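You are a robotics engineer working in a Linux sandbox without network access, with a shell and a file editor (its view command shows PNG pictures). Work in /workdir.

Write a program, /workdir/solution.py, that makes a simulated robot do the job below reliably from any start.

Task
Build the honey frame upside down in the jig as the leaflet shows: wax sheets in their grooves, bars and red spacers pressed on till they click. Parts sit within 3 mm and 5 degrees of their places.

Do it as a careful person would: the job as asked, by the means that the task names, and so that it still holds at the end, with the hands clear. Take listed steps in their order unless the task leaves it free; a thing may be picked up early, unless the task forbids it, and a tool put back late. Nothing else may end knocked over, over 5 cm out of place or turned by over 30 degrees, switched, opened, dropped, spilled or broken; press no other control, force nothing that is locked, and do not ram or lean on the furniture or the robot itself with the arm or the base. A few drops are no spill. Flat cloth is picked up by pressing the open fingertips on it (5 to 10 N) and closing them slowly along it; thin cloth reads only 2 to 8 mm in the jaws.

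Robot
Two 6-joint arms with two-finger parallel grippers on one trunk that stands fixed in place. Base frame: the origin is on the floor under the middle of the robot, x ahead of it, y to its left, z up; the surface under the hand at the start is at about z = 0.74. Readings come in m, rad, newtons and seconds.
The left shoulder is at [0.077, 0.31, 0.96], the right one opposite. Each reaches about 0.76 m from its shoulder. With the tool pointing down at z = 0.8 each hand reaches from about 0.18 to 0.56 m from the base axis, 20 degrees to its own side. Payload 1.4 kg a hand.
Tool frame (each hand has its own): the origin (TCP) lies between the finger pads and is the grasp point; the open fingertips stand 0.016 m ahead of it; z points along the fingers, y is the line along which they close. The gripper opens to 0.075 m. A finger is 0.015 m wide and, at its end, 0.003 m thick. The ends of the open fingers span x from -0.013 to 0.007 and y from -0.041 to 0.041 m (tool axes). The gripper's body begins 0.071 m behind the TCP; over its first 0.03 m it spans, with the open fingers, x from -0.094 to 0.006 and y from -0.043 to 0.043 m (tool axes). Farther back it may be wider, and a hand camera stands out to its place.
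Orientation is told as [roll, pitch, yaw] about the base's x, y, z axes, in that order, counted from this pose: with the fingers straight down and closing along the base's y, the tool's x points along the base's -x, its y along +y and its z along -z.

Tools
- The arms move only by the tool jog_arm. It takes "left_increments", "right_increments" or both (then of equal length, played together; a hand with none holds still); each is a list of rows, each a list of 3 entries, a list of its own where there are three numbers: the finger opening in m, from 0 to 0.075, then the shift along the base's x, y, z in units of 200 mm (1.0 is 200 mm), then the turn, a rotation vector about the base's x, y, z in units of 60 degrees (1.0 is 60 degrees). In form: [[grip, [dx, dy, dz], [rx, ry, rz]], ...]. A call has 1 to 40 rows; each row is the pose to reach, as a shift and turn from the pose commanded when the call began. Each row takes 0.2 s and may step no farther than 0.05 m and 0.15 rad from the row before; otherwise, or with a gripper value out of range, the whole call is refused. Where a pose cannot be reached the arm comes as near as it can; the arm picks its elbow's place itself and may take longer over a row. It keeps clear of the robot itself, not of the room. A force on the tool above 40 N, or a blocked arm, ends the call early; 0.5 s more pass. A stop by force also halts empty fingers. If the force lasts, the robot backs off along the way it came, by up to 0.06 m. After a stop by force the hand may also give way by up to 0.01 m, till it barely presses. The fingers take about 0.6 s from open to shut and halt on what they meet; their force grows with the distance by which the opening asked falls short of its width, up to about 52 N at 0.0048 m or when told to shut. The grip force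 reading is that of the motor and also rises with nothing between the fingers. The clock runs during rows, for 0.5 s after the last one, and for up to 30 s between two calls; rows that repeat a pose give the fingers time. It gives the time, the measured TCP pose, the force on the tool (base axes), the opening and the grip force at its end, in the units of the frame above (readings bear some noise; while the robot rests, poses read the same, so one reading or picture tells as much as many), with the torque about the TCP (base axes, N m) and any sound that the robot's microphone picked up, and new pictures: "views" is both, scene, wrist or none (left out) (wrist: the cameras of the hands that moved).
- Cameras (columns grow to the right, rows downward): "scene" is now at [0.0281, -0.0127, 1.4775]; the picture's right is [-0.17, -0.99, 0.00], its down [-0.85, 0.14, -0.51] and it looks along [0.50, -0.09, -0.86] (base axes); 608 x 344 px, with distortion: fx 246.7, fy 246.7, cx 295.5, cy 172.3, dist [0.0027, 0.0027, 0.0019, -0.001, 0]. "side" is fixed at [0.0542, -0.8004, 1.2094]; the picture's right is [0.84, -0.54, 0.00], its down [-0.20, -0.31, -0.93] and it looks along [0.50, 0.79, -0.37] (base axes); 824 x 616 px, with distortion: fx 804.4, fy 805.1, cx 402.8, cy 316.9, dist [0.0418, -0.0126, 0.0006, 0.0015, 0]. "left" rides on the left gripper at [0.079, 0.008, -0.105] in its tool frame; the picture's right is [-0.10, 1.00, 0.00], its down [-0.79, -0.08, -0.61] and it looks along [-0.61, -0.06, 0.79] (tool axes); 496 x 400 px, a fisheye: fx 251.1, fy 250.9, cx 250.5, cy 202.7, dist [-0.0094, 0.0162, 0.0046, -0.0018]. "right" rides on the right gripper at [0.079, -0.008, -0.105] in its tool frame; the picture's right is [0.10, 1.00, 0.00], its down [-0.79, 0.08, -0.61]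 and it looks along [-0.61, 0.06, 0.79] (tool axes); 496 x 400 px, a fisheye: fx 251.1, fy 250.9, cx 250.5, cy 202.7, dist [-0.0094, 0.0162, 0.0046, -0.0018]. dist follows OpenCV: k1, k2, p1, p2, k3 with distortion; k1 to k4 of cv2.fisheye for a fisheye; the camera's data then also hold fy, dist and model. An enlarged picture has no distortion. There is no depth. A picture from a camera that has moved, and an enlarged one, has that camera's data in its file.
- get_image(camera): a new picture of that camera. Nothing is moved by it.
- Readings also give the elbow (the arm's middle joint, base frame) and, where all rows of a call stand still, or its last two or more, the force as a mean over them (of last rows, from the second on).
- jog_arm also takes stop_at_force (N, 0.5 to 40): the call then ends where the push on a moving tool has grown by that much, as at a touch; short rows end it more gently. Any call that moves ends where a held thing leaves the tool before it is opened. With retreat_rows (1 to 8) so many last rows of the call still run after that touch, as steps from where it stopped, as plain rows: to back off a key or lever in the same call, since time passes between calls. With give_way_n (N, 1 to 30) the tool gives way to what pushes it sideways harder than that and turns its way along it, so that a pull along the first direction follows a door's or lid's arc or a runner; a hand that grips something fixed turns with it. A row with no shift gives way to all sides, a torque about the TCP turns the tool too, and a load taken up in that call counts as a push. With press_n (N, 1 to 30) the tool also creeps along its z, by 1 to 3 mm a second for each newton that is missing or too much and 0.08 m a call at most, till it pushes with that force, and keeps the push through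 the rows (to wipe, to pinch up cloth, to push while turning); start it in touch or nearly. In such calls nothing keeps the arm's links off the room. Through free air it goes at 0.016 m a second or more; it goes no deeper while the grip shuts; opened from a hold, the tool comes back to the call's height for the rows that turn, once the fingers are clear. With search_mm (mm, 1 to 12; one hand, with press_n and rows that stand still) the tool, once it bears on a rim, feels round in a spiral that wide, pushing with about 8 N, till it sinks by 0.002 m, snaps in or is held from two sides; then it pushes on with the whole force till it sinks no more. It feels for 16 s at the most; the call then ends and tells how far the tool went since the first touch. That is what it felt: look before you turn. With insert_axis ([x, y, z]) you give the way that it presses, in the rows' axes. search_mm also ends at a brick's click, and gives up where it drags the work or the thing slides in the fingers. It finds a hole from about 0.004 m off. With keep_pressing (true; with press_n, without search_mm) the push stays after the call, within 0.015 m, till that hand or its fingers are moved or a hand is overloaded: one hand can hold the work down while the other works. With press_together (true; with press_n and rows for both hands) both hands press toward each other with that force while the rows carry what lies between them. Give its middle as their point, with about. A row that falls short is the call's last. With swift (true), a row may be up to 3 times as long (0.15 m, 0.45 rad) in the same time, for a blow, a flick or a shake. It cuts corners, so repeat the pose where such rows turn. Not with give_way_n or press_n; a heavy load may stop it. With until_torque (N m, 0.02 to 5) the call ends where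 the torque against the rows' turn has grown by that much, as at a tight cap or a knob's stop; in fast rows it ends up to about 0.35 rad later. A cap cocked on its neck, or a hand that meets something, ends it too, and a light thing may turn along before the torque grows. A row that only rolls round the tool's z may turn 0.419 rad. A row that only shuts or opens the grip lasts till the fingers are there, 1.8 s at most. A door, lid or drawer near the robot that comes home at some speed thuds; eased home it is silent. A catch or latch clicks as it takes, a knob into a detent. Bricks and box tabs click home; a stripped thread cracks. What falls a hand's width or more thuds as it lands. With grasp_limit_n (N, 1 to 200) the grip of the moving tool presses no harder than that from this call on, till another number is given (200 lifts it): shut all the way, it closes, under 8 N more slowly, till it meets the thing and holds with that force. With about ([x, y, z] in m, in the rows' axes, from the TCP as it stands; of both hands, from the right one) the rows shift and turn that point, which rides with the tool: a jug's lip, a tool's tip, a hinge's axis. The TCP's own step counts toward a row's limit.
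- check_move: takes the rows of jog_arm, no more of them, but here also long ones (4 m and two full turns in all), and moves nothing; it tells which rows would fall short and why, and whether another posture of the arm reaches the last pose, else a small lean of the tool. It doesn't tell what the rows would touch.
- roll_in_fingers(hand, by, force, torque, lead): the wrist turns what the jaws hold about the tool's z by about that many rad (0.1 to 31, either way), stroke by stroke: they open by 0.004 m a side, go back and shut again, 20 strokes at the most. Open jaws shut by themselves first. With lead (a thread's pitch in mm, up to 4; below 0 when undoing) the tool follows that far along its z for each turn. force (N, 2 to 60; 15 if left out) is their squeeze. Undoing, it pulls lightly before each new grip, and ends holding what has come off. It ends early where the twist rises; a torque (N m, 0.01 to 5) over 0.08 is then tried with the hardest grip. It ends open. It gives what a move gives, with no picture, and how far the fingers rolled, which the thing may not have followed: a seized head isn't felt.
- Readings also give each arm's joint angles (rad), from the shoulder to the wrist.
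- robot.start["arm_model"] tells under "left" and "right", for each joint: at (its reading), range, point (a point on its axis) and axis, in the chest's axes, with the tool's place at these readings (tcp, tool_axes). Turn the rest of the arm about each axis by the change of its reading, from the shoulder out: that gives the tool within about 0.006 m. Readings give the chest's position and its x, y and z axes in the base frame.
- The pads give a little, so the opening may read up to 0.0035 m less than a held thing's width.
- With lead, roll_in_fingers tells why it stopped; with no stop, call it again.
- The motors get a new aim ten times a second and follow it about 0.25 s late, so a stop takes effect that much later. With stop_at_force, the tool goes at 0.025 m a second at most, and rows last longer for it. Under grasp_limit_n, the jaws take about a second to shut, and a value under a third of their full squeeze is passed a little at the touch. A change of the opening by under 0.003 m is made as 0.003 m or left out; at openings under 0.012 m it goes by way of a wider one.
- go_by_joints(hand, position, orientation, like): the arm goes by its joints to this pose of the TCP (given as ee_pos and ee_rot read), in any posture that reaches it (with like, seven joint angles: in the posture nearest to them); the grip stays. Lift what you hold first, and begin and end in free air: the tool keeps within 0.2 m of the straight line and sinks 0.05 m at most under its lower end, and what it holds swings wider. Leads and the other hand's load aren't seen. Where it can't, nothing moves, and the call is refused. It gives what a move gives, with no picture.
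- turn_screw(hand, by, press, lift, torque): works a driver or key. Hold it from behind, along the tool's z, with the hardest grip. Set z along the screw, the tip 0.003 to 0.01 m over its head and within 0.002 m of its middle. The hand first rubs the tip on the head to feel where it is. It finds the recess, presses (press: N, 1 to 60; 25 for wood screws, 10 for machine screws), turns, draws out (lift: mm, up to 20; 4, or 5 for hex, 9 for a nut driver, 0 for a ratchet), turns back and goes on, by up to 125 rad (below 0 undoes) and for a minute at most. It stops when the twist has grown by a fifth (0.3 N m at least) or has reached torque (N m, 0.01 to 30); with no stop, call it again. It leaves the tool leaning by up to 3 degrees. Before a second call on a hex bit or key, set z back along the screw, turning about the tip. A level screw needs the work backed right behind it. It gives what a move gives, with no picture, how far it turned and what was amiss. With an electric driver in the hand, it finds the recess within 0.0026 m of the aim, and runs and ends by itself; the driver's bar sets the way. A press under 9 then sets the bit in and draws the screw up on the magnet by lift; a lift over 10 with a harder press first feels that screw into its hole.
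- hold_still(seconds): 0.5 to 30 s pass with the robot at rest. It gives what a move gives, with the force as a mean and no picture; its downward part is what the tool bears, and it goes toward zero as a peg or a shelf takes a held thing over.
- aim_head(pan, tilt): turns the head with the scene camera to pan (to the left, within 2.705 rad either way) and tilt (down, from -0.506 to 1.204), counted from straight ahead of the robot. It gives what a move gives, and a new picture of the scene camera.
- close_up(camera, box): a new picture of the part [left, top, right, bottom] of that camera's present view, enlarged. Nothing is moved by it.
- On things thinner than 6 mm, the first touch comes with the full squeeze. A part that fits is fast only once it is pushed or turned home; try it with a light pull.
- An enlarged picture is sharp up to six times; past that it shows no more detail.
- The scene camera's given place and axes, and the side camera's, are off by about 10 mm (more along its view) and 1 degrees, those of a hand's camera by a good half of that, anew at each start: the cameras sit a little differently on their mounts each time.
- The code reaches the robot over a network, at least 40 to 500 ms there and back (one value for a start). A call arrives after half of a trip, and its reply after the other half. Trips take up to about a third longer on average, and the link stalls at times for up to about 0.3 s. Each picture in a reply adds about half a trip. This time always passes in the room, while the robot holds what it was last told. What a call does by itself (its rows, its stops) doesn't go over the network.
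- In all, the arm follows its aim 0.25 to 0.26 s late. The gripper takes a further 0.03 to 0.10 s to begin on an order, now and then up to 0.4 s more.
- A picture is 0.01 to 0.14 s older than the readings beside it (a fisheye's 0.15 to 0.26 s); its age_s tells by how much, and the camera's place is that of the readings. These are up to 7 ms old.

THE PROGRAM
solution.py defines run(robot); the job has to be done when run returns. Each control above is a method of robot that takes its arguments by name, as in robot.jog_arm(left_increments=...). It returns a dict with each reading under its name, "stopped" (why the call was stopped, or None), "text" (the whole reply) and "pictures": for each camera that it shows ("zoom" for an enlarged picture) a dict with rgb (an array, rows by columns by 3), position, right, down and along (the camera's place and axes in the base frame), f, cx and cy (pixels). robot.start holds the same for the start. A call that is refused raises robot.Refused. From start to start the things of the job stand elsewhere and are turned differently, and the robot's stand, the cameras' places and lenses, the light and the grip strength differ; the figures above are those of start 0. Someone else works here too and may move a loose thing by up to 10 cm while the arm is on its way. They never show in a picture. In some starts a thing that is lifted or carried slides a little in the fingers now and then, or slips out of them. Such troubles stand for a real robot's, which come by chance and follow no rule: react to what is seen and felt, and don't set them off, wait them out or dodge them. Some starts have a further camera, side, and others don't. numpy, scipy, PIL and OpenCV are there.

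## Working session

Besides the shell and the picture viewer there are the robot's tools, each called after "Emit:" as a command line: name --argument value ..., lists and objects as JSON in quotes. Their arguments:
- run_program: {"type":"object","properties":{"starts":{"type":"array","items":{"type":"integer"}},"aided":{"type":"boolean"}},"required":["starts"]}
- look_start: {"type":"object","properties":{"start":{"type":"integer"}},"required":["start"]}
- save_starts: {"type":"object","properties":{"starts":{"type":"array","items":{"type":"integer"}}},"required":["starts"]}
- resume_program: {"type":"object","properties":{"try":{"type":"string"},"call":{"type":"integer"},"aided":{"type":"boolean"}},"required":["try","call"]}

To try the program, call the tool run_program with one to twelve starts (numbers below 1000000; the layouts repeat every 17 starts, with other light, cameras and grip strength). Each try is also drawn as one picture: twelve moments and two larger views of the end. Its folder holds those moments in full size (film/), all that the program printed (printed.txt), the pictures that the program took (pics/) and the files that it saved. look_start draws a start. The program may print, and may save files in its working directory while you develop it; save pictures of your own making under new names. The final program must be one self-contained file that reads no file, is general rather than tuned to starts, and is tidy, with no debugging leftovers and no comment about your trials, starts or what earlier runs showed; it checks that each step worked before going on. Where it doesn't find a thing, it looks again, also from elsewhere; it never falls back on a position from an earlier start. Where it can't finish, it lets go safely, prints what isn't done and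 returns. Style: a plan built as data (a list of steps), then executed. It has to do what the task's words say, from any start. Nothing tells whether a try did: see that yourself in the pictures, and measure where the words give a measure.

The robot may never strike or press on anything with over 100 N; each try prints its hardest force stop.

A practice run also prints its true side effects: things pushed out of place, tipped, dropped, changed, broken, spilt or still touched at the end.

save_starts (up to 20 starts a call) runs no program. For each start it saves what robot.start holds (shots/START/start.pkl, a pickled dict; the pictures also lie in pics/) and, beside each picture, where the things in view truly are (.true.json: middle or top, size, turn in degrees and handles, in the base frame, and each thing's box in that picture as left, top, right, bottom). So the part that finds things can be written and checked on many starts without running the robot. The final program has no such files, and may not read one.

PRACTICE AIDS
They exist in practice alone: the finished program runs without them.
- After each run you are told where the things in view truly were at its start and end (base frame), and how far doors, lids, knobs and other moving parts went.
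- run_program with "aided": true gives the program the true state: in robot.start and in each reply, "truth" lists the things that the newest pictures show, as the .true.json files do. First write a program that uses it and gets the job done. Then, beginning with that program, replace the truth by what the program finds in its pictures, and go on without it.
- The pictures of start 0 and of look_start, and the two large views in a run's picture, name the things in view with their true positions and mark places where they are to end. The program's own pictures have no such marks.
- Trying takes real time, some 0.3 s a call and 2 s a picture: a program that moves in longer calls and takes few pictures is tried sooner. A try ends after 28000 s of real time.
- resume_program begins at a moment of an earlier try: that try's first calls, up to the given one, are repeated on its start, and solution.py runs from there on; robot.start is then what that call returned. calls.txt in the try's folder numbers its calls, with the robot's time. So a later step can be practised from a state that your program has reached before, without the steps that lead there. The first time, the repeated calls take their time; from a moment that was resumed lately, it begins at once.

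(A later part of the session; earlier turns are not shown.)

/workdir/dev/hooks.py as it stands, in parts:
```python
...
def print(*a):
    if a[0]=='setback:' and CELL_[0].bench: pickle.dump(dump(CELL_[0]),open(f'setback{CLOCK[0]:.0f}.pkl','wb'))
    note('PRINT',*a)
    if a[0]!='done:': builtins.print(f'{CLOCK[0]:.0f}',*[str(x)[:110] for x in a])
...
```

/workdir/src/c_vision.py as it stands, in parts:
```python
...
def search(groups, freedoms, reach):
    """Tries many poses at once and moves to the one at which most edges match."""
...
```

```bash
cd /workdir; cat > /tmp/t6.py <<'E'
import re,glob,sys,numpy as np
kind=sys.argv[1]
for d in sorted(glob.glob('/workdir/runs/028_start*')+glob.glob('/workdir/runs/032_start*')):
    cur=None; seq=[]
    def flush(tag):
        global seq
        if seq and cur and cur[0]==kind: print(d.split('/')[-1].replace('_start','_'),f'{cur[1]:4.0f}',cur[2],' '.join(seq),tag)
        seq=[]
    for l in open(d+'/log.txt'):
        m=re.search(r'##### (\w+).* SEAT \[ ?\S+ +(\S+) .*\] ([lr])\S+ w\d+ (t\d+)',l)
        if m: flush('?'); cur=(m.group(1),float(m.group(2)),m.group(3)+m.group(4))
        elif '#####' in l: cur=None
        m=re.search(r'part \[([^\]]*)\]',l)
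        if m and cur:
            v=[float(x) for x in m.group(1).split()]; seq.append(f'{v[0]:.0f},{v[1]-cur[1]:.0f},{v[2]:.0f}'.replace('-0,','0,'))
        elif 'put done' in l: flush('ok')
        elif re.search(r' v\d\d\d ',l): flush('FAIL')
E
python3 /tmp/t6.py side | cut -c1-125
```

```text
028_34 -174 lt80 0,-3,36 0,2,32 -1,1,24 1,1,22 0,0,22 ok
028_34 -174 lt80 0,1,23 1,0,22 ?
028_34    0 lt25 0,2,33 -2,-2,31 -1,0,25 -1,0,21 0,0,21 ok
028_34  174 lt15 -1,3,35 -2,-2,28 0,0,24 0,0,22 0,0,22 ok
028_36 -174 lt65 0,-2,32 0,1,28 0,-2,24 2,-1,22 1,-1,22 ok
028_36    0 lt25 0,0,34 4,-7,36 2,-10,36 3,-8,36 2,-8,35 0,2,47 FAIL
028_36    0 lt25 0,2,33 -2,-2,30 1,0,22 0,0,21 0,-2,21 ok
028_36  174 lt15 0,3,34 -1,-2,29 1,0,22 0,-1,21 ok
028_37 -174 lt80 -2,-2,33 0,2,27 2,-3,30 2,-4,29 2,-3,29 1,-3,43 FAIL
028_37 -174 lt80 0,-4,35 -1,0,29 0,0,24 0,-1,22 0,-1,22 ok
028_37 -174 rt40 1,-3,35 -3,2,31 -2,2,23 -2,3,21 0,2,22 ok
028_37    0 lt30 -1,2,33 -1,-1,27 1,1,20 ok
028_37  174 lt5 -1,3,36 0,-1,31 0,1,26 0,1,25 0,0,24 0,0,24 -2,4,41 FAIL
028_37  174 lt5 0,3,36 -1,-2,32 0,1,27 1,1,26 1,0,26 1,0,26 2,2,46 FAIL
028_37  174 lt5 2,2,35 -1,-1,31 0,1,24 0,1,22 0,1,22 ok
028_38 -174 lt80 1,-2,35 0,2,31 1,1,24 1,0,22 1,0,22 ok
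028_38    0 lt30 0,2,36 2,-8,36 0,-10,36 1,-8,34 1,-8,34 0,4,45 FAIL
028_38    0 lt30 0,1,36 0,-7,36 3,-8,36 3,-8,35 3,-8,35 -1,2,43 FAIL
028_38    0 lt30 0,1,32 -2,-1,32 1,0,32 0,0,31 0,0,31 2,0,48 FAIL
028_38    0 lt30 3,1,33 2,-2,32 4,0,32 3,0,31 3,0,30 0,2,47 FAIL
028_38    0 lt30 -2,4,36 -2,-2,30 0,1,24 0,-1,22 0,0,21 ok
028_38  174 lt15 -1,4,33 0,-1,30 0,1,25 0,0,22 0,0,22 ok
028_39 -174 lt45 -1,-3,34 -2,1,31 -1,0,25 0,0,22 0,0,22 ok
028_39 -174 lt45 -4,1,25 ?
028_39    0 lt15 0,2,38 -2,-1,28 0,1,24 -1,0,23 -1,0,23 -1,0,23 ok
028_39  174 lt5 2,3,34 2,-2,32 3,1,32 3,0,31 2,0,31 1,3,44 FAIL
028_39  174 lt5 1,1,34 -2,-2,30 1,2,23 0,0,21 0,1,21 ok
028_40 -174 lt80 0,-4,35 0,1,32 1,-3,30 2,-3,30 1,-5,29 2,-5,29 0,-2,43 FAIL
028_40 -174 lt80 2,-5,38 0,2,31 0,0,26 1,-1,22 2,-1,23 1,-1,22 0,0,22 ok
028_40 -174 lt80 0,0,21 ?
028_40    0 lt25 0,3,34 -2,-1,28 1,0,20 ok
028_40  174 lt5 0,3,32 -1,-2,30 1,1,23 0,0,21 ok
028_41 -174 lt65 1,-4,34 0,2,29 1,-1,23 1,-2,22 0,0,22 ok
028_41    0 lt20 1,2,35 -1,-1,30 0,1,20 ok
028_41  174 lt0 1,2,35 1,-2,31 0,1,23 1,1,21 0,0,21 ok
028_42 -174 lt70 0,-4,37 -1,2,32 4,-2,33 2,-3,32 4,-2,32 -1,-2,41 FAIL
028_42 -174 lt70 -1,1,33 -1,2,32 0,1,26 1,0,24 1,0,22 2,0,24 2,1,22 1,-1,22 ok
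028_42 -174 lt70 0,0,22 ?
028_42    0 lt25 -1,4,36 1,-6,36 3,-10,36 4,-9,35 4,-9,35 -1,4,43 FAIL
028_42    0 lt25 -1,1,31 -1,-1,29 0,2,20 ok
028_42  174 lt20 -1,3,33 -2,-2,28 0,0,23 0,-1,22 1,0,23 0,0,22 0,-2,22 ok
028_43 -174 lt80 0,-3,35 -1,1,30 0,0,24 0,-1,22 1,0,24 0,0,21 ok
028_43    0 lt30 1,2,35 0,-6,36 4,-5,35 5,-6,35 5,-5,34 -2,3,44 FAIL
028_43    0 lt30 1,2,35 1,-9,35 2,-6,35 3,-7,34 3,-6,33 0,3,45 FAIL
028_43    0 lt30 0,3,36 2,-10,36 3,-8,36 2,-7,35 2,-7,35 0,2,46 FAIL
028_43    0 lt30 0,4,36 -1,-1,26 1,0,21 ok
028_43  174 lt0 2,2,35 1,-8,30 6,-7,28 6,-6,27 7,-7,26 -1,2,46 FAIL
028_43  174 lt0 0,4,31 1,-5,30 7,-8,27 7,-8,27 8,-8,27 7,-8,26 3,1,47 FAIL
028_43  174 lt0 -1,5,33 1,-8,27 4,-10,26 3,-8,25 4,-8,25 3,0,46 FAIL
028_43  174 lt0 0,4,36 0,-6,30 -1,1,24 0,1,24 1,0,23 2,-4,24 ok
028_43  174 lt35 -2,4,34 0,-1,30 -2,1,22 0,0,21 0,0,21 ok
028_44 -174 rt75 -1,-3,33 -3,2,30 -2,0,22 -1,-1,21 ok
028_44 -174 rt75 1,0,21 ?
028_44    0 lt45 0,3,36 -2,-1,30 1,1,24 0,0,21 0,-1,22 ok
028_45 -174 rt70 -1,-3,33 -2,2,29 0,0,21 1,0,21 ok
028_45 -174 rt70 0,-1,22 ?
028_45    0 lt55 -1,2,36 -1,-2,31 0,0,25 1,-2,22 0,0,21 ok
028_45    0 lt55 1,0,22 ?
028_45  174 lt20 0,3,32 -2,0,29 1,1,22 0,1,21 ok
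032_35 -174 rt80 1,-4,32 -1,1,30 -1,0,21 1,0,21 ok
032_35    0 lt45 1,2,35 -2,-2,30 1,1,25 1,0,22 1,0,21 ok
032_35  174 lt15 0,2,33 -2,-2,29 1,0,23 0,0,21 -1,-1,22 ok
032_37 -174 lt80 0,-2,34 1,2,29 0,0,24 0,0,23 1,0,22 ok
032_37 -174 lt80 1,-1,21 ?
032_37    0 lt25 1,4,36 -1,0,31 1,1,23 1,0,21 1,-1,21 ok
032_37  174 lt5 2,3,36 2,-6,36 7,-10,36 8,-10,35 7,-10,35 0,2,45 FAIL
032_37  174 lt5 0,3,33 -1,-1,29 0,0,22 0,1,21 ok
032_38 -174 lt80 -1,-1,32 0,2,32 -1,0,27 2,0,22 0,-1,22 ok
032_38    0 lt30 2,2,36 -1,-3,29 1,0,21 ok
032_38  174 lt15 0,3,35 2,-4,36 8,-7,35 8,-3,32 8,-4,32 8,-4,32 3,1,45 FAIL
032_38  174 lt15 5,1,47 6,-1,47 7,1,47 7,1,47 7,1,47 7,0,47 FAIL
032_38  174 lt15 4,2,44 3,-1,44 4,1,44 4,1,44 3,0,44 0,0,44 FAIL
032_38  174 lt15 2,2,44 1,-1,44 3,1,44 3,1,44 3,0,43 3,0,44 FAIL
032_38  174 lt15 4,0,46 3,-2,46 4,0,47 3,0,46 4,0,46 2,-1,47 FAIL
032_38  174 lt19 2,3,41 0,-1,37 3,1,36 3,0,36 2,-1,36 -1,2,43 FAIL
032_38  174 lt19 1,3,42 2,-2,37 3,0,36 3,0,36 3,0,36 -2,3,43 FAIL
032_38  174 lt19 2,3,41 2,0,41 2,0,36 2,-1,36 2,0,36 2,-1,35 0,4,44 FAIL
032_38  174 lt19 6,1,38 5,-2,37 8,0,37 8,0,37 8,-1,36 2,2,45 FAIL
032_38  174 lt19 -2,4,34 -3,-1,30 2,1,26 3,-1,25 2,-1,25 2,-1,25 0,4,43 FAIL
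032_38  174 lt19 74,211,30 74,211,20 74,213,9 74,212,9 74,212,9 74,212,8 ok
032_40 -174 lt80 0,-3,35 0,2,30 -1,0,24 -1,-1,22 1,0,23 0,0,22 -1,-1,22 ok
032_40 -174 lt80 1,-1,22 ?
032_40    0 lt30 1,2,33 -1,-1,28 1,1,20 ok
032_40  174 lt5 1,3,34 -1,-2,29 2,1,23 0,0,21 1,0,22 ok
032_43 -174 lt80 1,-4,35 1,2,30 -1,0,23 1,0,22 1,0,22 ok
032_43    0 lt30 2,2,36 -2,-1,27 1,1,20 ok
032_43  174 lt0 1,3,35 -1,-2,30 0,1,23 1,0,21 0,-1,21 ok
032_44 -174 rt75 -1,-4,33 -2,1,29 -1,0,21 1,1,22 ok
032_44    0 lt45 -1,3,36 -2,-1,26 1,1,22 1,1,21 ok
032_44  174 lt15 1,4,34 -1,-2,29 -1,2,23 -1,0,21 ok
```

```bash
cd /workdir; python3 /tmp/t6.py wax | grep -v '^032_35' | cut -c1-135 | awk 'NR%2==0 || /FAIL/'; echo; python3 /tmp/t6.py bottom | cut -c1-125; echo; python3 /tmp/t6.py spacer | grep -v '^032_35' | cut -c1-105
```

```text
028_34  -87 rt50 2,1,160 0,2,152 1,0,147 0,0,137 0,0,128 -1,0,102 0,0,79 0,-1,56 0,-1,33 -1,-1,31 ok
028_36  -87 rt50 1,0,156 0,0,148 0,-1,144 0,0,138 0,0,132 0,0,111 -2,0,89 0,2,67 0,0,46 0,-1,38 0,0,32 ok
028_37  -87 rt50 -3,0,154 0,0,146 2,0,139 1,0,133 0,0,112 0,-1,89 1,1,67 1,0,46 1,0,38 0,-1,31 ok
028_38  -87 rt50 3,-2,158 -2,-2,150 0,0,142 1,0,138 1,0,130 0,1,110 -1,-1,88 -1,1,66 0,0,45 -1,0,38 -1,1,32 ok
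028_39  -87 rt50 0,0,159 2,-1,147 -1,0,138 -2,0,130 1,0,107 -1,0,83 0,-1,59 -1,0,36 -1,0,31 ok
028_40  -87 rt50 0,-1,159 1,1,152 2,0,147 -1,1,136 1,-1,129 0,0,106 0,0,85 0,1,64 0,0,41 0,1,33 ok
028_41  -87 rt50 0,0,159 -3,-2,150 1,0,146 -1,-1,137 -1,0,127 0,-1,103 -2,-2,79 -1,0,57 -2,-1,36 -2,-1,32 ok
028_42   87 rt60 0,-2,162 -2,-3,151 0,-1,147 2,1,145 4,3,144 4,2,174 FAIL
028_42   87 rt60 0,0,160 2,2,154 3,0,150 2,-1,143 -1,1,132 -1,0,112 -1,-1,87 -1,-2,66 -1,-1,44 0,1,34 0,2,32 ok
028_43   87 rt60 0,0,156 -2,1,147 1,0,139 1,0,131 1,0,110 0,0,88 -1,0,65 1,0,43 0,1,35 -1,0,32 ok
028_45   87 rt55 1,0,153 0,0,144 -2,-1,132 -1,-1,107 -2,0,84 0,0,62 -1,-1,39 1,1,32 ok
032_37   87 rt65 -1,-1,157 -2,-1,149 0,0,143 -1,0,134 -1,0,126 -1,0,104 -1,-1,81 -1,0,61 -1,0,40 0,0,33 ok
032_40   87 rt65 -2,0,155 -2,-1,146 -2,-1,136 -2,0,127 -1,-1,104 -1,-1,81 -1,0,59 0,0,51 -1,0,41 ok
032_43   87 rt65 -1,-1,159 -1,-1,149 -1,0,140 -1,0,131 1,-1,109 -1,-1,88 0,-1,66 -1,-1,44 -1,0,34 1,0,33 ok
032_44   87 rt55 -2,0,154 -2,-1,146 -2,-1,134 -1,0,127 -1,0,103 -2,-1,81 -2,-1,56 0,0,34 0,0,32 ok

028_34    0 rt37 0,-1,158 -1,1,150 ok
028_36    0 lt32 1,0,156 0,-1,151 ok
028_37    0 rt37 0,0,156 1,0,151 ok
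028_38    0 rt12 -1,1,155 1,1,151 ok
028_39    0 lt31 -1,-1,157 1,0,150 ok
028_40    0 rt29 0,-1,157 0,0,151 ok
028_41    0 rt25 0,0,156 0,0,151 ok
028_42    0 rt20 -1,1,161 0,0,152 1,0,151 0,0,154 0,0,150 ok
028_43    0 lt30 0,0,160 0,-1,151 ok
028_45    0 rt36 -1,1,158 0,0,150 ok
032_35    0 rt45 0,-1,158 0,-2,157 0,-1,148 ok
032_37    0 rt37 -2,-1,156 0,1,150 ok
032_40    0 rt18 0,0,153 2,1,151 ok
032_43    0 lt30 -1,0,155 0,0,150 ok
032_44    0 rt30 0,0,158 0,-1,150 ok

028_34  190 lt50 -1,-1,28 1,0,22 1,-1,22 ok
028_34 -190 rt35 0,0,28 1,0,22 0,-1,22 ok
028_36  190 lt35 1,0,28 0,0,22 1,0,22 ok
028_36 -190 rt35 0,0,28 1,0,22 1,0,23 ok
028_37  190 lt50 0,-1,27 1,-1,22 1,0,22 ok
028_37 -190 rt35 0,0,26 1,1,22 0,1,22 ok
028_38  190 lt35 1,1,28 0,1,22 0,0,21 ok
028_38 -190 rt35 0,1,26 1,1,25 1,1,25 1,0,24 ok
028_39  190 lt50 -1,-1,26 1,0,21 ok
028_39 -190 rt35 0,0,26 1,-1,22 1,1,22 ok
028_40  190 lt50 0,0,26 0,0,21 ok
028_40 -190 rt35 0,2,34 0,2,33 0,2,32 2,0,39 FAIL
028_40 -190 rt35 2,-2,37 2,-2,37 2,-2,36 0,-1,38 FAIL
028_40 -190 rt35 -1,3,33 -1,3,32 0,3,32 1,0,38 FAIL
028_40 -190 rt35 -1,3,34 -2,3,33 -1,2,32 2,1,39 FAIL
028_40 -190 rt35 1,1,33 2,1,32 1,1,32 0,0,37 ?
028_40 -190 rt38 1,2,33 1,2,33 1,2,32 0,2,32 2,0,38 FAIL
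028_40 -190 rt38 -1,1,32 0,1,32 0,2,32 0,2,31 2,-1,38 FAIL
028_40 -190 rt38 0,2,33 0,4,33 1,2,32 0,3,32 2,-1,38 FAIL
028_40 -190 rt38 1,1,33 1,2,32 0,2,32 2,-1,38 FAIL
028_40 -190 rt38 2,2,33 1,2,33 1,2,32 1,0,38 ?
028_40 -190 rt38 3,0,35 3,0,34 3,0,33 2,1,36 FAIL
028_40 -190 rt38 -3,2,33 -2,2,32 -2,2,32 -3,2,34 FAIL
028_40 -190 rt38 -1,2,32 0,2,32 -1,4,32 0,2,31 2,-1,38 FAIL
028_40 -190 rt38 -1,2,33 -1,3,33 -1,2,32 -1,2,32 -1,0,38 FAIL
028_40 -190 rt38 1,2,33 1,2,33 1,2,33 1,4,32 1,0,38 ?
028_40 -190 rt37 0,0,35 0,0,34 0,-1,34 -1,1,36 FAIL
028_40 -190 rt37 4,-2,33 3,-1,32 3,-1,32 3,-4,34 FAIL
028_40 -190 rt37 3,2,34 2,3,33 2,2,32 1,0,36 FAIL
028_40 -190 rt37 -1,2,34 -2,2,33 -2,4,33 0,2,38 FAIL
028_40 -190 rt37 1,2,34 1,2,32 1,2,32 1,0,38 ?
028_40 -190 rt35 1,1,33 1,1,32 1,0,32 2,0,38 FAIL
028_40 -190 rt35 1,0,33 1,-1,33 1,-1,33 2,-2,38 FAIL
028_40 -190 rt35 -1,1,33 0,2,33 0,1,32 1,1,32 2,0,38 FAIL
028_40 -190 rt35 -2,2,33 -1,1,33 -1,2,32 -1,2,32 1,0,38 FAIL
028_40 -190 rt35 3,1,34 3,2,33 3,2,33 3,2,32 3,-1,38 ?
028_40 -190 rt36 0,0,33 0,1,33 1,1,32 1,1,32 2,0,38 FAIL
028_40 -190 rt36 0,1,33 1,2,33 1,1,32 1,1,32 3,0,38 FAIL
028_40 -190 rt36 0,1,33 0,2,33 0,2,32 1,1,38 FAIL
028_40 -190 rt36 -2,0,33 -2,1,33 -1,1,32 -1,1,32 0,-2,38 FAIL
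028_40 -190 rt36 1,0,33 2,0,32 2,0,32 1,-1,38 ?
028_40 -190 rt38 2,2,34 2,2,32 2,2,32 3,0,38 FAIL
028_40 -190 rt38 1,1,34 1,2,34 1,2,33 2,2,32 1,0,38 FAIL
028_40 -190 rt38 1,2,33 1,1,33 2,1,32 2,1,32 1,0,37 FAIL
028_40 -190 rt38 -2,1,33 -1,1,33 -1,1,32 0,1,32 1,0,38 FAIL
028_40 -190 rt38 1,2,33 2,2,33 2,2,32 2,2,32 0,0,38 FAIL
028_40 -190 rt38 -96,130,1 -91,130,-2 ok
028_41  190 lt25 -1,-1,28 0,-1,22 0,0,22 ok
028_41 -190 rt30 -1,0,27 0,0,22 0,0,22 ok
028_42  190 lt35 0,-1,26 1,0,21 1,-1,22 ok
028_42 -190 rt25 0,0,26 0,1,22 0,1,22 ok
028_43  190 lt30 -1,0,28 0,-1,22 1,1,22 ok
028_43 -190 rt35 0,0,29 0,0,22 1,1,22 ok
028_45  190 lt50 0,0,26 0,0,22 0,-1,22 ok
028_45 -190 rt30 -1,0,26 0,1,21 0,0,22 ok
032_37  190 lt50 4,0,30 7,-2,30 8,-2,30 8,-2,30 -1,1,38 FAIL
032_37  190 lt50 0,0,26 1,-1,21 ok
032_37 -190 rt35 1,0,26 1,-1,25 1,0,24 1,0,24 ok
032_40  190 lt50 -1,0,28 1,0,22 1,0,22 ok
032_40 -190 rt35 1,1,25 1,0,23 1,0,22 ok
032_43  190 lt30 1,0,27 0,0,21 ok
032_43 -190 rt30 -1,0,27 0,-1,22 1,0,22 ok
032_44  190 lt25 1,0,28 0,0,21 ok
032_44 -190 rt35 1,-1,28 1,0,21 ok
```

```bash
cd /workdir; wc -l src/*.py dev/*.py; cat src/a_head.py src/b_shapes.py
```

```text
    70 src/a_head.py
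   182 src/b_shapes.py
   306 src/c_vision.py
    67 src/d_kin.py
    71 src/e_room.py
   275 src/f_arm.py
    64 src/g_find.py
   383 src/h_cell.py
   235 src/i_hold.py
   210 src/j_work.py
   202 src/k_plan.py
    23 dev/an_fr.py
    11 dev/an_steps.py
    16 dev/an_tint.py
    15 dev/audit.py
    12 dev/audit2.py
    25 dev/bench.py
    45 dev/ex.py
    52 dev/fing.py
   117 dev/hooks.py
    36 dev/kin.py
    28 dev/lib.py
     8 dev/mask.py
    75 dev/meas.py
    47 dev/plan0.py
    20 dev/rec.py
    14 dev/see.py
    23 dev/shape0.py
    38 dev/study.py
    30 dev/study2.py
    40 dev/try1.py
  2740 total
"""Builds a divided honey frame upside down in its jig."""
import contextlib
import itertools
from dataclasses import dataclass

import cv2
import numpy as np
from scipy.sparse.csgraph import dijkstra
from scipy.spatial import ConvexHull
from scipy.spatial.distance import cdist
from scipy.spatial.transform import Rotation

MM = 1e-3
DEG = np.pi / 180
X, Y, Z = np.eye(3)
TABLE_Z = 0.74
DICE = np.random.default_rng(0)


# ---------------------------------------------------------------- poses

def vec(*values):
    return np.array(values, float)


def unit(v):
    return v / np.maximum(np.linalg.norm(v, axis=-1, keepdims=True), 1e-12)


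def turn(rotvec):
    return cv2.Rodrigues(np.asarray(rotvec, float))[0]


def turn_of(R):
    return Rotation.from_matrix(R).as_rotvec()


def pose(p=(0, 0, 0), R=None):
    T = np.eye(4)
    T[:3, 3] = p
    if R is not None:
        T[:3, :3] = R
    return T


def inverse(T):
    return pose(-T[:3, :3].T @ T[:3, 3], T[:3, :3].T)


def apply(T, points):
    return np.asarray(points, float) @ T[:3, :3].T + T[:3, 3]


def shifted(T, shift):
    return pose(shift) @ T


def screw(twist, pivot):
    """The motion that turns by twist[3:] about pivot and shifts by twist[:3]."""
    R = turn(twist[3:])
    return pose(pivot - R @ pivot + twist[:3], R)


def gap(A, B):
    """The shift and turn that lead from pose A to pose B."""
    return np.r_[B[:3, 3] - A[:3, 3], turn_of(B[:3, :3] @ A[:3, :3].T)]


def between(A, B, part):
    return screw(gap(A, B) * part, A[:3, 3]) @ A


# ---------------------------------------------------------------- shapes (mm)

# How a level face of each material looks beside the table: brightness, red over green, green over blue (see tint).
LOOKS = {"table": (0, 0, 0), "jig": (0.19, 0.82, 0.09), "wood": (0.66, 0.37, -0.15), "rack": (0.2, 0.55, -0.03),
         "wax": (0.6, 0.59, 0.39), "red": (0.1, 1.5, -0.15), "finger": (-0.25, 0.33, -0.2),
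         "unknown": (np.nan,) * 3, "mask": (np.nan,) * 3}
BOTH = (-1, 1)


class Piece:
    """A convex solid."""

    def __init__(self, points, material, edges=None):
        self.points, self.material = np.array(points, float) * MM, material
        self.middle = self.points.mean(0)
        self.radius = np.linalg.norm(self.points - self.middle, axis=1).max()
        hull = ConvexHull(self.points)
        self.planes = hull.equations[np.unique(hull.equations.round(6) + 0.0, axis=0, return_index=True)[1]]
        self.edges = edges or sorted({tuple(sorted(np.delete(corners, k)))
                                      for i, corners in enumerate(hull.simplices) for k, j in enumerate(hull.neighbors[i])
                                      if hull.equations[i, :3] @ hull.equations[j, :3] < 0.98})


class Body:
    """Pieces that move as one."""

    def __init__(self, name, pieces, T=None, compact=True):
        self.name, self.pieces = name, pieces
        self.T = np.eye(4) if T is None else T
        self.ends = np.array([p.points[list(e)] for p in pieces for e in p.edges])
        corners = np.vstack([p.points for p in pieces])
        self.bounds = corners.min(0), corners.max(0)
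        self.boxes = [self.bounds] if compact else [(p.points.min(0), p.points.max(0)) for p in pieces]


def box(xs, ys, zs, material):
    return Piece(list(itertools.product(xs, ys, zs)), material)


def along_y(profile, ys, material):
    return Piece([(x, y, z) for x, z in profile for y in ys], material)


def along_x(profile, xs, material):
    return Piece([(x, y, z) for y, z in profile for x in xs], material)


def drum(axis, radius, *ends):
    """The solid about discs that stand square to an axis (0 to 2), which hides what is behind it."""
    ring = np.insert([(np.cos(a), np.sin(a)) for a in (np.arange(8) + 0.5) * np.pi / 4], axis, 0, axis=1) * radius * 1.05
    return Piece(np.vstack([ring + end for end in ends]), "mask")


def finger(side):
    """One finger in the tool's frame with the jaws shut."""
    sections = [[(front, side * inner, z), (back, side * inner, z), (front, side * outer, z), (back, side * outer, z)]
                for z, back, front, inner, outer in FINGER_SECTIONS]
    lengthwise, tip = [(0, 4), (1, 5), (2, 6), (3, 7)], [(0, 1), (0, 2), (1, 3), (2, 3)]
    return [Piece(a + b, "finger", lengthwise + tip * (a is sections[0])) for a, b in zip(sections, sections[1:])]


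FINGER_SECTIONS = np.array([(16, -4.1, 7, 0, 2.8), (0, -18.5, 7, 0.1, 5.6), (-11, -28.9, 7, 0.9, 7.6),
                            (-47, -62, 7, 3.2, 22.9), (-62, -80, 7, 4, 25)])
FINGERS = {side: finger(side) for side in BOTH}
PALM = [box((-91, 0), (-52, 52), (-91, -60), "mask"), drum(2, 32, (-44, 0, -88), (-44, 0, -198)),
        box((-92, -70), (-17, 17), (-116, -88), "mask"), drum(0, 9, (-14, 0, -127), (80, 0, -124)),
        drum(1, 19, (86, -20, -123), (86, 20, -123))]
SHADE = np.array([(-95, -45, -100), (15, 45, -20)]) * MM    # colours cannot be foreseen so deep in the hand
LINKS = [[drum(2, 40, (0, 0, -40), (0, 0, 250))],
         [drum(1, 36, *[(x, y, z) for x, z in ((0, 0), (35, 62)) for y in (-47, 47)]),
          drum(0, 33, (60, 0, 60), (240, 0, 60)), drum(1, 33, (245, -36, 60), (245, 36, 60))],
         [drum(0, 31, (42, 0, 0), (102, 0, 0), (42, 0, 18), (102, 0, 18)), box((-25, 45), (-33, 33), (30, 60), "mask")]]

BENCH = ([box((-32, 32), (-232, 232), (0, 20), "jig")]
         + [along_y([(s * 11.4, 20), (s * 26.1, 20), (s * 26.1, 29.4), (s * 14.5, 29.4), (s * 11.4, 25)],
                    (t * 70, t * 120), "jig") for s in BOTH for t in BOTH]
         + [along_x([(t * 216.5, 20), (t * 232, 20), (t * 232, 29.4), (t * 219.6, 29.4), (t * 216.5, 25)],
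                    (-22, 22), "jig") for t in BOTH]
         + [box((50, 100), (265, 405), (0, 29.8), "rack"), box((-30, 60), (-445, -265), (0, 28), "rack")]
         + [box((124, 156), (t * 90.5, t * 110), (0, 10), "rack") for t in BOTH]
         + [box((148, 156), (-90.5, 90.5), (0, 4), "rack")])
TOP_BAR = ([box((-6.2, 6.2), (-178.6, 178.6), (0, 12), "wood")]
           + [box((-11, 11), (t * 178.6, t * 216), (0, 9.9), "wood") for t in BOTH]
           + [along_y([(s * 1.7, 0), (s * 11, 0), (s * 11, 16), (s * 3.3, 16), (s * 1.7, 13.8)],
                      (t * 4.8, t * 168.9), "wood") for s in BOTH for t in BOTH])
SIDE_BAR = ([box((-1.7, 1.7), (-1.5, 1.5), (12, 130), "wood")]
            + [along_y([(s * 8, 0), (s * 11, 0), (s * 11, 140), (s * 7, 140), (s * 5.1, 137.3), (s * 6.4, 3)],
                       (-4.5, 4.5), "wood") for s in BOTH]
            + [along_y([(s * 1.7, 12), (s * 8, 12), (s * 8, 130), (s * 5.1, 130), (s * 1.7, 122)],
                       (-4.5, 4.5), "wood") for s in BOTH])
SHEET = [along_x([(s * y, z) for s in BOTH for y, z in ((82.5, 0), (84.5, 2), (84.5, 114), (82.5, 116))],
                 (-1.1, 1.1), "wax")]
BOTTOM_BAR = [box((-4.85, 4.85), (-178, 178), (0, 9.8), "wood")]
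SPACER = ([box((-18.5, 18.5), (-10, 10), (10, 14.8), "red")]
          + [along_y([(s * 13, 0), (s * 18.5, 0), (s * 18.5, 10), (s * 11.3, 10), (s * 11.3, 2.7)], (-10, 10), "red")
             for s in BOTH])


def place(x, y, z):
    return pose(vec(x, y, z) * MM)


@dataclass(eq=False)
class Kind:
    """What parts of one kind have in common. Lengths are in mm, in the part's own frame."""
    name: str
    pieces: list
    holds: list        # where the pads may lie, the axis along which they close, and the width there
    entry: float       # how far above its seat it begins to go in
    play: float        # how well it has to be lined up for that
    newtons: float = 0   # the push that it takes to click home
    presses: tuple = ()    # where it is held to push it home
    pokes: tuple = ()      # where the shut fingertips may push it home
    lying: tuple = ((0, 0, 0),)    # the turns about x, y and z (degrees) in which it may lie on the table, the usual first


def both_ways(*values):
    return [sign * value for value in values for sign in BOTH]


TOP = Kind("top bar", TOP_BAR, [((0, y, 8), X, 22) for y in both_ways(25, 40, 50, 140, 150)], 10, 1.8,
           lying=[(0, roll, 0) for roll in (0, 90, 180, 270)])
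SIDE = Kind("side bar", SIDE_BAR, [((0, 0, z), axis, width) for z in (60, 80, 100, 115, 126) for axis, width in ((X, 22), (Y, 9))],
            16, 1.2, 18, [(0, 0, 0)], lying=[(90, roll, yaw) for roll in (0, 90) for yaw in (0, 180)])
WAX = Kind("wax sheet", SHEET, [((0, y, z), X, 2.2) for y in range(-60, 61, 15) for z in (88, 100)], 128, 1.8,
           lying=[(0, 90, 0), (0, 270, 0)])
BOTTOM = Kind("bottom bar", BOTTOM_BAR, [((0, y, z), X, 9.7) for y in both_ways(20, 40, 60, 85, 110, 135, 154) for z in (4, 7.5)],
              10, 1.3, 23, [(0, y, 0) for y in (0, -173, 173)])
RED = Kind("spacer", SPACER, [((0, 0, 9), X, 37), ((0, 0, 12.5), X, 37), ((0, 0, 9), Y, 20)], 10, 1.2, 22, [(0, 0, 10)], [(0, 0, 14.8)],
           lying=[(tip, 0, yaw) for tip in (0, 90, 180, 270) for yaw in (0, 60, 120)] + [(0, 90, yaw) for yaw in range(0, 360, 60)])
TWINS = [np.eye(4), pose(R=turn(Z * np.pi))]    # every part looks the same after half a turn


class Part(Body):
    def __init__(self, kind, T):
        super().__init__(kind.name, kind.pieces, T)
        self.kind = kind
        self.centre = sum(self.bounds) / 2
        self.radius = np.linalg.norm(self.bounds[1] - self.centre)
        self.lost = self.snapped = self.seated = False
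        self.source = None    # where it was last taken up
        self.tried = []       # each arm that has gone for it, with the tool's pose
        self.mirages = []     # poses in which it seemed to lie but was not found from near by
        low, high = self.bounds
        self.long = high[1] > 0.15
        self.spots = self.centre + np.outer((-1, 1, 0) if self.long else (0,), Y) * (high[1] - 0.03)
        steps = [np.linspace(a, b, int((b - a) / 0.012) + 2) for a, b in zip(low, high)]
        self.rim = np.array([p for k in range(3) for p in itertools.product(
            *[steps[i] if i == k else (low[i], high[i]) for i in range(3)])])
        self.feet = np.array(list(itertools.product((low[0], high[0]), (low[1], high[1]), (low[2],))))

    def loose(self, mm):
        """The doubt about its pose where it lies flat or stands in its rack, give or take some mm."""
        if self.kind is RED:
            return doubt((mm, mm, 0), (0, 0, min(3 * mm, 20)))
        along = self.T[:2, np.argmax((self.bounds[1] - self.bounds[0]) * (np.abs(self.T[2, :3]) < 0.7))]
        return turned(pose(R=turn(Z * np.arctan2(-along[0], along[1]))), doubt((mm, 2 * mm, 3), (1, 0.5, 0.3 * mm)) if self.kind is BOTTOM
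                      else doubt((mm, 2 * mm, 0.3), (0.1, 0.3, min(0.06 * mm / self.radius, mm))))

    def balls(self, T):
        return np.c_[apply(T, self.rim), np.zeros(len(self.rim))]

    def middle(self):
        return apply(self.T, self.centre)

    def nearest_twin(self, T):
        """Of the poses that look like T, the one turned most like the part is now."""
        return max((T @ twin for twin in TWINS), key=lambda U: np.trace(U[:3, :3].T @ self.T[:3, :3]))

    def off(self, T):
        """How far its middle is from where it would be at pose T, and by what angle it is turned from there."""
        T = self.nearest_twin(T)
        return np.linalg.norm(self.middle() - apply(T, self.centre)), np.linalg.norm(gap(self.T, T)[3:])

    def near(self, T, mm):
        distance, angle = self.off(T)
        return distance < mm * MM and angle < (2 + 0.7 * mm) * DEG


RACKED = ([(SIDE, place(75, y, 6)) for y in (285, 335, 385)] + [(WAX, place(x, -355, 6)) for x in (-15, 45)])
```

```bash
cd /workdir; cat src/f_arm.py
```

```text
# ---------------------------------------------------------------- cameras and arms

class Trouble(Exception):
    """Something did not go as planned."""


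class Blocked(Trouble):
    """A move was ended early."""


def heard(reply, *sounds):
    """How often these sounds were heard in a call."""
    return sum(line.count(sound) for line in reply["text"].splitlines() if line.startswith("heard") for sound in sounds)


class Sighted:
    """A camera whose true pose follows from errors that are learnt from its pictures."""

    def __init__(self, robot, name, sizes):
        self.robot, self.name = robot, name
        self.errors, self.cover = np.zeros(len(sizes)), np.diag(sizes ** 2)
        self.whole = View(robot.start["pictures"][name])
        self.lens = np.eye(4)

    def mount(self, errors):
        raise NotImplementedError

    def carried(self):
        return []

    def eye(self):
        return self.mount(self.errors) @ self.lens

    def close_up(self, spot, span):
        """An enlarged picture of all within span of spot, or None if spot is out of view."""
        self.whole.T = self.eye()
        (uv,), (inside,) = self.whole.project(spot)
        if not inside:
            return None
        half = np.clip(span / np.linalg.norm(spot - self.whole.T[:3, 3]) * self.whole.f[0], 30, 170)
        uv = np.clip(uv, half, self.whole.size - half)
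        return self.enlarged(np.r_[uv - half, uv + half])

    def enlarged(self, frame):
        reply = self.robot.close_up(camera=self.name, box=[round(float(v), 1) for v in frame])
        return View(reply["pictures"]["zoom"], self.eye())

    def slopes(self):
        T = self.mount(self.errors)
        return np.array([gap(T, self.mount(self.errors + e)) for e in np.eye(len(self.errors)) * 1e-5]).T * 1e5

    def freedom(self, views, mm=0.3):
        """How the camera may be off, if it has strayed by some mm since it was last fitted."""
        B, cover = self.slopes(), self.cover.copy()
        cover[-6:, -6:] += np.diag(doubt(mm, 0.14 * mm) ** 2)
        freedom = Freedom(views + self.carried(), self.mount(self.errors)[:3, 3], np.linalg.cholesky(B @ cover @ B.T))
        freedom.cover = cover
        return freedom

    def learn(self, freedom):
        """Takes over the pose that a fit has found."""
        B, before = self.slopes(), freedom.basis @ freedom.basis.T
        gain = freedom.cover @ B.T @ np.linalg.inv(before)
        found = freedom.motion @ self.mount(self.errors)
        for _ in range(3):
            self.errors = self.errors + gain @ gap(self.mount(self.errors), found)
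        self.cover = freedom.cover - 0.97 * gain @ (before - freedom.spread) @ gain.T


class Head(Sighted):
    def __init__(self, robot):
        super().__init__(robot, "scene", doubt(11, 1.1))

    def aim(self, pan, tilt):
        reply = self.robot.aim_head(pan=pan, tilt=tilt)
        self.whole = View(reply["pictures"]["scene"])
        return reply

    def mount(self, errors):
        return self.whole.told @ screw(errors, np.zeros(3))


ARM_ERRORS = np.r_[vec(1, 1, 1, 3.2, 2.2, 3.5) * DEG,         # of the joints' zeros
                   doubt((16, 12, 2), (0.2, 0.2, 1.2)),       # of the shoulder's place beside the jig
                   doubt(1, 0.4),                             # of the gripper on the wrist
                   doubt(1.5, 0.25)]                          # of the present posture alone
FRICTION = vec(3.5, 14, 6, 4, 6.5, 6) * 1e-3
TREMOR = vec(11, 26, 17, 16, 16, 16) * 1e-3
WIDE_OPEN = 0.075
PAD = 0.01    # how far ahead of the tool's origin a part is gripped


class Arm(Sighted):
    """One arm. Joint angles are meant as the motors read them, poses as they truly are."""

    def __init__(self, robot, name, side):
        super().__init__(robot, name, ARM_ERRORS)
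        self.side = side
        self.fingers = {k: Body("finger", FINGERS[k]) for k in BOTH}
        self.palm = Body("palm", PALM)
        self.links = [Body("link", pieces) for pieces in LINKS]
        self.held, self.clasp, self.clicks, self.leaning = None, 0.0, 0, False
        self.grip = self.first_grip = None    # the held part's pose in the tool's frame, now and as it was taken up
        self.q = self.aim = joints_for(side, self.told(robot.start))
        self.strain, self.sag = np.zeros(6), np.zeros(6)    # how far the aim leads the joints, to push and against their weight
        self.lens = inverse(self.told(robot.start)) @ self.whole.told
        self.read(robot.start)
        self.opening = min(self.width, WIDE_OPEN)

    def told(self, reply):
        turned = Rotation.from_euler("xyz", reply[self.name + "_ee_rot"]).as_matrix()
        return pose(reply[self.name + "_ee_pos"], turned @ DOWN)

    def read(self, reply):
        q = joints_for(self.side, self.told(reply))
        kept = np.r_[np.ones(18), np.full(6, np.exp(-np.linalg.norm(q - self.q) / 0.8))]
        self.errors = self.errors * kept
        self.cover = self.cover * np.outer(kept, kept) + np.diag((1 - kept ** 2) * ARM_ERRORS ** 2)
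        self.reply, self.q, self.width = reply, q, reply[self.name + "_gripper_width"]
        self.force = vec(*reply.get(self.name + "_mean force", reply[self.name + "_wrist_force"]))
        self.arrange()

    def tool(self, q, errors=None):
        errors = self.errors if errors is None else errors
        shoulder, wrist = self.ends(errors)
        return shoulder @ chain(self.side, q + errors[:6])[0] @ wrist

    def ends(self, errors):
        return screw(errors[6:12], vec(0.06, 0.3 * self.side, 0.96)), screw(errors[12:18] + errors[18:], np.zeros(3))

    def joints(self, T):
        shoulder, wrist = self.ends(self.errors)
        return joints_for(self.side, inverse(shoulder) @ T @ inverse(wrist)) - self.errors[:6]

    def slack(self, T):
        """How far the joints stay from their ends at tool poses, both as they read and as they truly are."""
        return np.minimum(slack(self.joints(T)), slack(joints_for(self.side, T)))

    def placed_links(self, q):
        return self.ends(self.errors)[0] @ link_poses(self.side, q + self.errors[:6])

    def mount(self, errors):
        return self.tool(self.q, errors)

    def carried(self):
        return [*self.fingers.values(), self.palm] + [self.held] * (self.held is not None)

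    def learn(self, freedom):
        super().learn(freedom)
        if self.held:
            self.grip = inverse(self.tool(self.q)) @ self.held.T
        self.arrange()

    def arrange(self):
        """Puts the models of the hand, the links and what is held where the arm now is."""
        self.T = self.palm.T = self.tool(self.q)
        for k, finger in self.fingers.items():
            finger.T = self.T @ pose(Y * k * self.width / 2)
        for link, T in zip(self.links, self.placed_links(self.q)):
            link.T = T
        if self.held:
            self.held.T = self.T @ self.grip

    def clearance(self, room, q, opening=None, laden=False, enough=0.04, grace=0.0):
        """How far the arm stays from the room and from its own shoulder; if laden, with what it holds."""
        T, links = self.tool(q), link_balls(self.placed_links(q))
        groups = [hand_balls(T, max(self.width, self.opening) if opening is None else opening, grace)]
        if laden and self.held:
            groups.append(self.held.balls(T @ self.grip))
        return min(min(room.clearance(g, enough) for g in groups + [links[4:]]), min(apart(g, links[:5]) for g in groups))

    def bulk(self, q):
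        return np.vstack([hand_balls(self.tool(q), self.width), link_balls(self.placed_links(q))])

    def holding(self):
        return self.opening == 0 and self.width > max(0.5 * MM, self.clasp - 6 * MM)

    def purchase(self):
        """How deep the fingertips reach into the outline of what they hold."""
        points, (low, high) = apply(inverse(self.grip), FINGER_POINTS * (1, 0, 1)), self.held.bounds
        return np.minimum(points - low, high - points)[:, np.abs(self.grip[1, :3]) < 0.7].min(1).max()

    def miss(self, T, height=0.3):
        """How far the hand, or the foot of what it holds, is from where it would be at pose T; height counts less."""
        points = apply(self.grip, self.held.feet) if self.held else np.zeros((1, 3))
        return np.linalg.norm((apply(self.T, points) - apply(T, points)) * (1, 1, height), axis=1).max()

    def send(self, aims, **options):
        """Plays joint aims, one a row."""
        aims = list(np.clip(aims, *LIMITS.T))
        while aims:
            start, aim, rows, last = chain(self.side, self.aim)[0], self.aim, [], np.zeros(6)
            while aims and len(rows) < 40 and np.linalg.norm(last[3:]) < 2:
                step = gap(start, chain(self.side, aims[0])[0])
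                if np.linalg.norm((step - last)[:3]) > 0.048 or np.linalg.norm((step - last)[3:]) > 0.145:
                    aims.insert(0, (aim + aims[0]) / 2)
                    continue
                rows.append([float(self.opening), (step[:3] / 0.2).tolist(), (step[3:] / (60 * DEG)).tolist()])
                aim, last = aims.pop(0), step
            reply = self.robot.jog_arm(**{self.name + "_increments": rows}, **options)
            self.aim = aim
            self.read(reply)
            self.clicks += heard(reply, "snap", "click") - heard(reply, "pop")
            if self.held and heard(reply, "snap", "click"):
                self.held.snapped = True
            if reply["stopped"]:
                self.aim, self.strain = self.q, np.zeros(6)
                raise Blocked(f"the {self.name} arm was stopped: {reply['stopped']}")
            if "out of reach" in reply["text"]:
                self.aim_here()
                raise Blocked(f"the {self.name} arm fell short")
            leant, self.leaning = self.leaning, "leant on" in reply["text"]
            if self.leaning and not leant:
                raise Blocked(f"the {self.name} arm has met something")

    def aim_here(self):
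        """Has the motors aim at where the arm is, so that their aim is known."""
        self.aim, self.strain = self.q, np.zeros(6)
        position, orientation, like = (list(self.reply[self.name + key]) for key in ("_ee_pos", "_ee_rot", "_joint angles"))
        with contextlib.suppress(self.robot.Refused):
            self.read(self.robot.go_by_joints(hand=self.name, position=position, orientation=orientation, like=like))

    def set_opening(self, opening, **options):
        self.opening = opening
        self.send([self.aim] * 3, **options)

    def travel(self, postures):
        """Goes through free air by way of the postures, and halts for a moment in each."""
        aims, start, self.strain, self.sag = [], self.aim, np.zeros(6), 0.6 * self.sag
        for end in postures:
            count = int(np.linalg.norm((end - start) * (1.6, 1.6, 1.3, 1, 1, 1)) / (0.07 if self.held else 0.1)) + 2
            lead = self.sag + FRICTION * np.tanh((end - start) / 0.03)
            aims += [start + (end - start) * (0.5 - 0.5 * np.cos(np.pi * min(k / count, 1))) + lead for k in range(1, count + 2)]
            start = end
        self.send(aims)

    def steady(self, T, tolerance=1.2 * MM, tries=3, height=0.3):
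        """Comes to rest at a near pose; a fading tremor frees the joints from their friction."""
        q, self.strain = self.joints(T), np.zeros(6)
        for _ in range(tries):
            self.send([q + self.sag + TREMOR * (-1) ** k * max(1 - k / 14, 0) for k in range(15)])
            self.sag = np.clip(self.sag + 0.6 * (q - self.q), -TREMOR, TREMOR)
            if self.miss(T, height) < tolerance:
                break

    def withdraw(self, shift):
        """Moves straight off by at least that shift; where the arm falls short, it aims farther."""
        goal = aim = shifted(self.T, shift)
        for _ in range(3):
            self.slide(aim, 0.025, tremor=0.6, linger=3, anyhow=True)
            aim = shifted(aim, (goal - self.T)[:3, 3])
            if (goal - self.T)[:3, 3] @ unit(shift) < 5 * MM or self.slack(aim) < 0:
                break

    def might(self, q, point):
        """The hardest that the arm can push down at a point in posture q."""
        return LEAD / softness(self.side, q + self.errors[:6], point)

    def slide(self, T, speed=0.02, tremor=0.0, force=(0, 0, 0), point=None, linger=2, anyhow=False):
        """Goes in a straight line and adds a force at point, which the soft joints make by aiming beyond it."""
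        way = gap(self.T, T)
        count = int(max(np.linalg.norm(way[:3]), 0.15 * np.linalg.norm(way[3:])) / (0.2 * speed)) + 2
        poses = np.array([between(self.T, T, k / count) for k in range(count + 1)])
        path, slacks = self.joints(poses), self.slack(poses)
        if slacks.min() < min(slacks[0], 0) - 0.03 and not anyhow:
            raise Trouble(f"the {self.name} arm cannot go straight there")
        before, self.strain = self.strain, jacobian(self.side, path[-1] + self.errors[:6], point)[:3].T @ force / STIFFNESS
        linger += int(np.abs(self.strain - before).max() / 0.03)
        drag = FRICTION * np.tanh(np.diff(path, axis=0) * count / 0.008) * (1 - 0.5 * min(tremor, 1))
        aims = np.pad(path[1:] + drag + self.sag, ((0, linger), (0, 0)), mode="edge")
        left = np.arange(len(aims))[::-1, None]
        aims += self.strain + (before - self.strain) * np.maximum(left - 2, 0) / max(len(aims) - 2, 1)
        self.send(aims + tremor * TREMOR * (-1) ** left * np.minimum(left / 3, 1))
```

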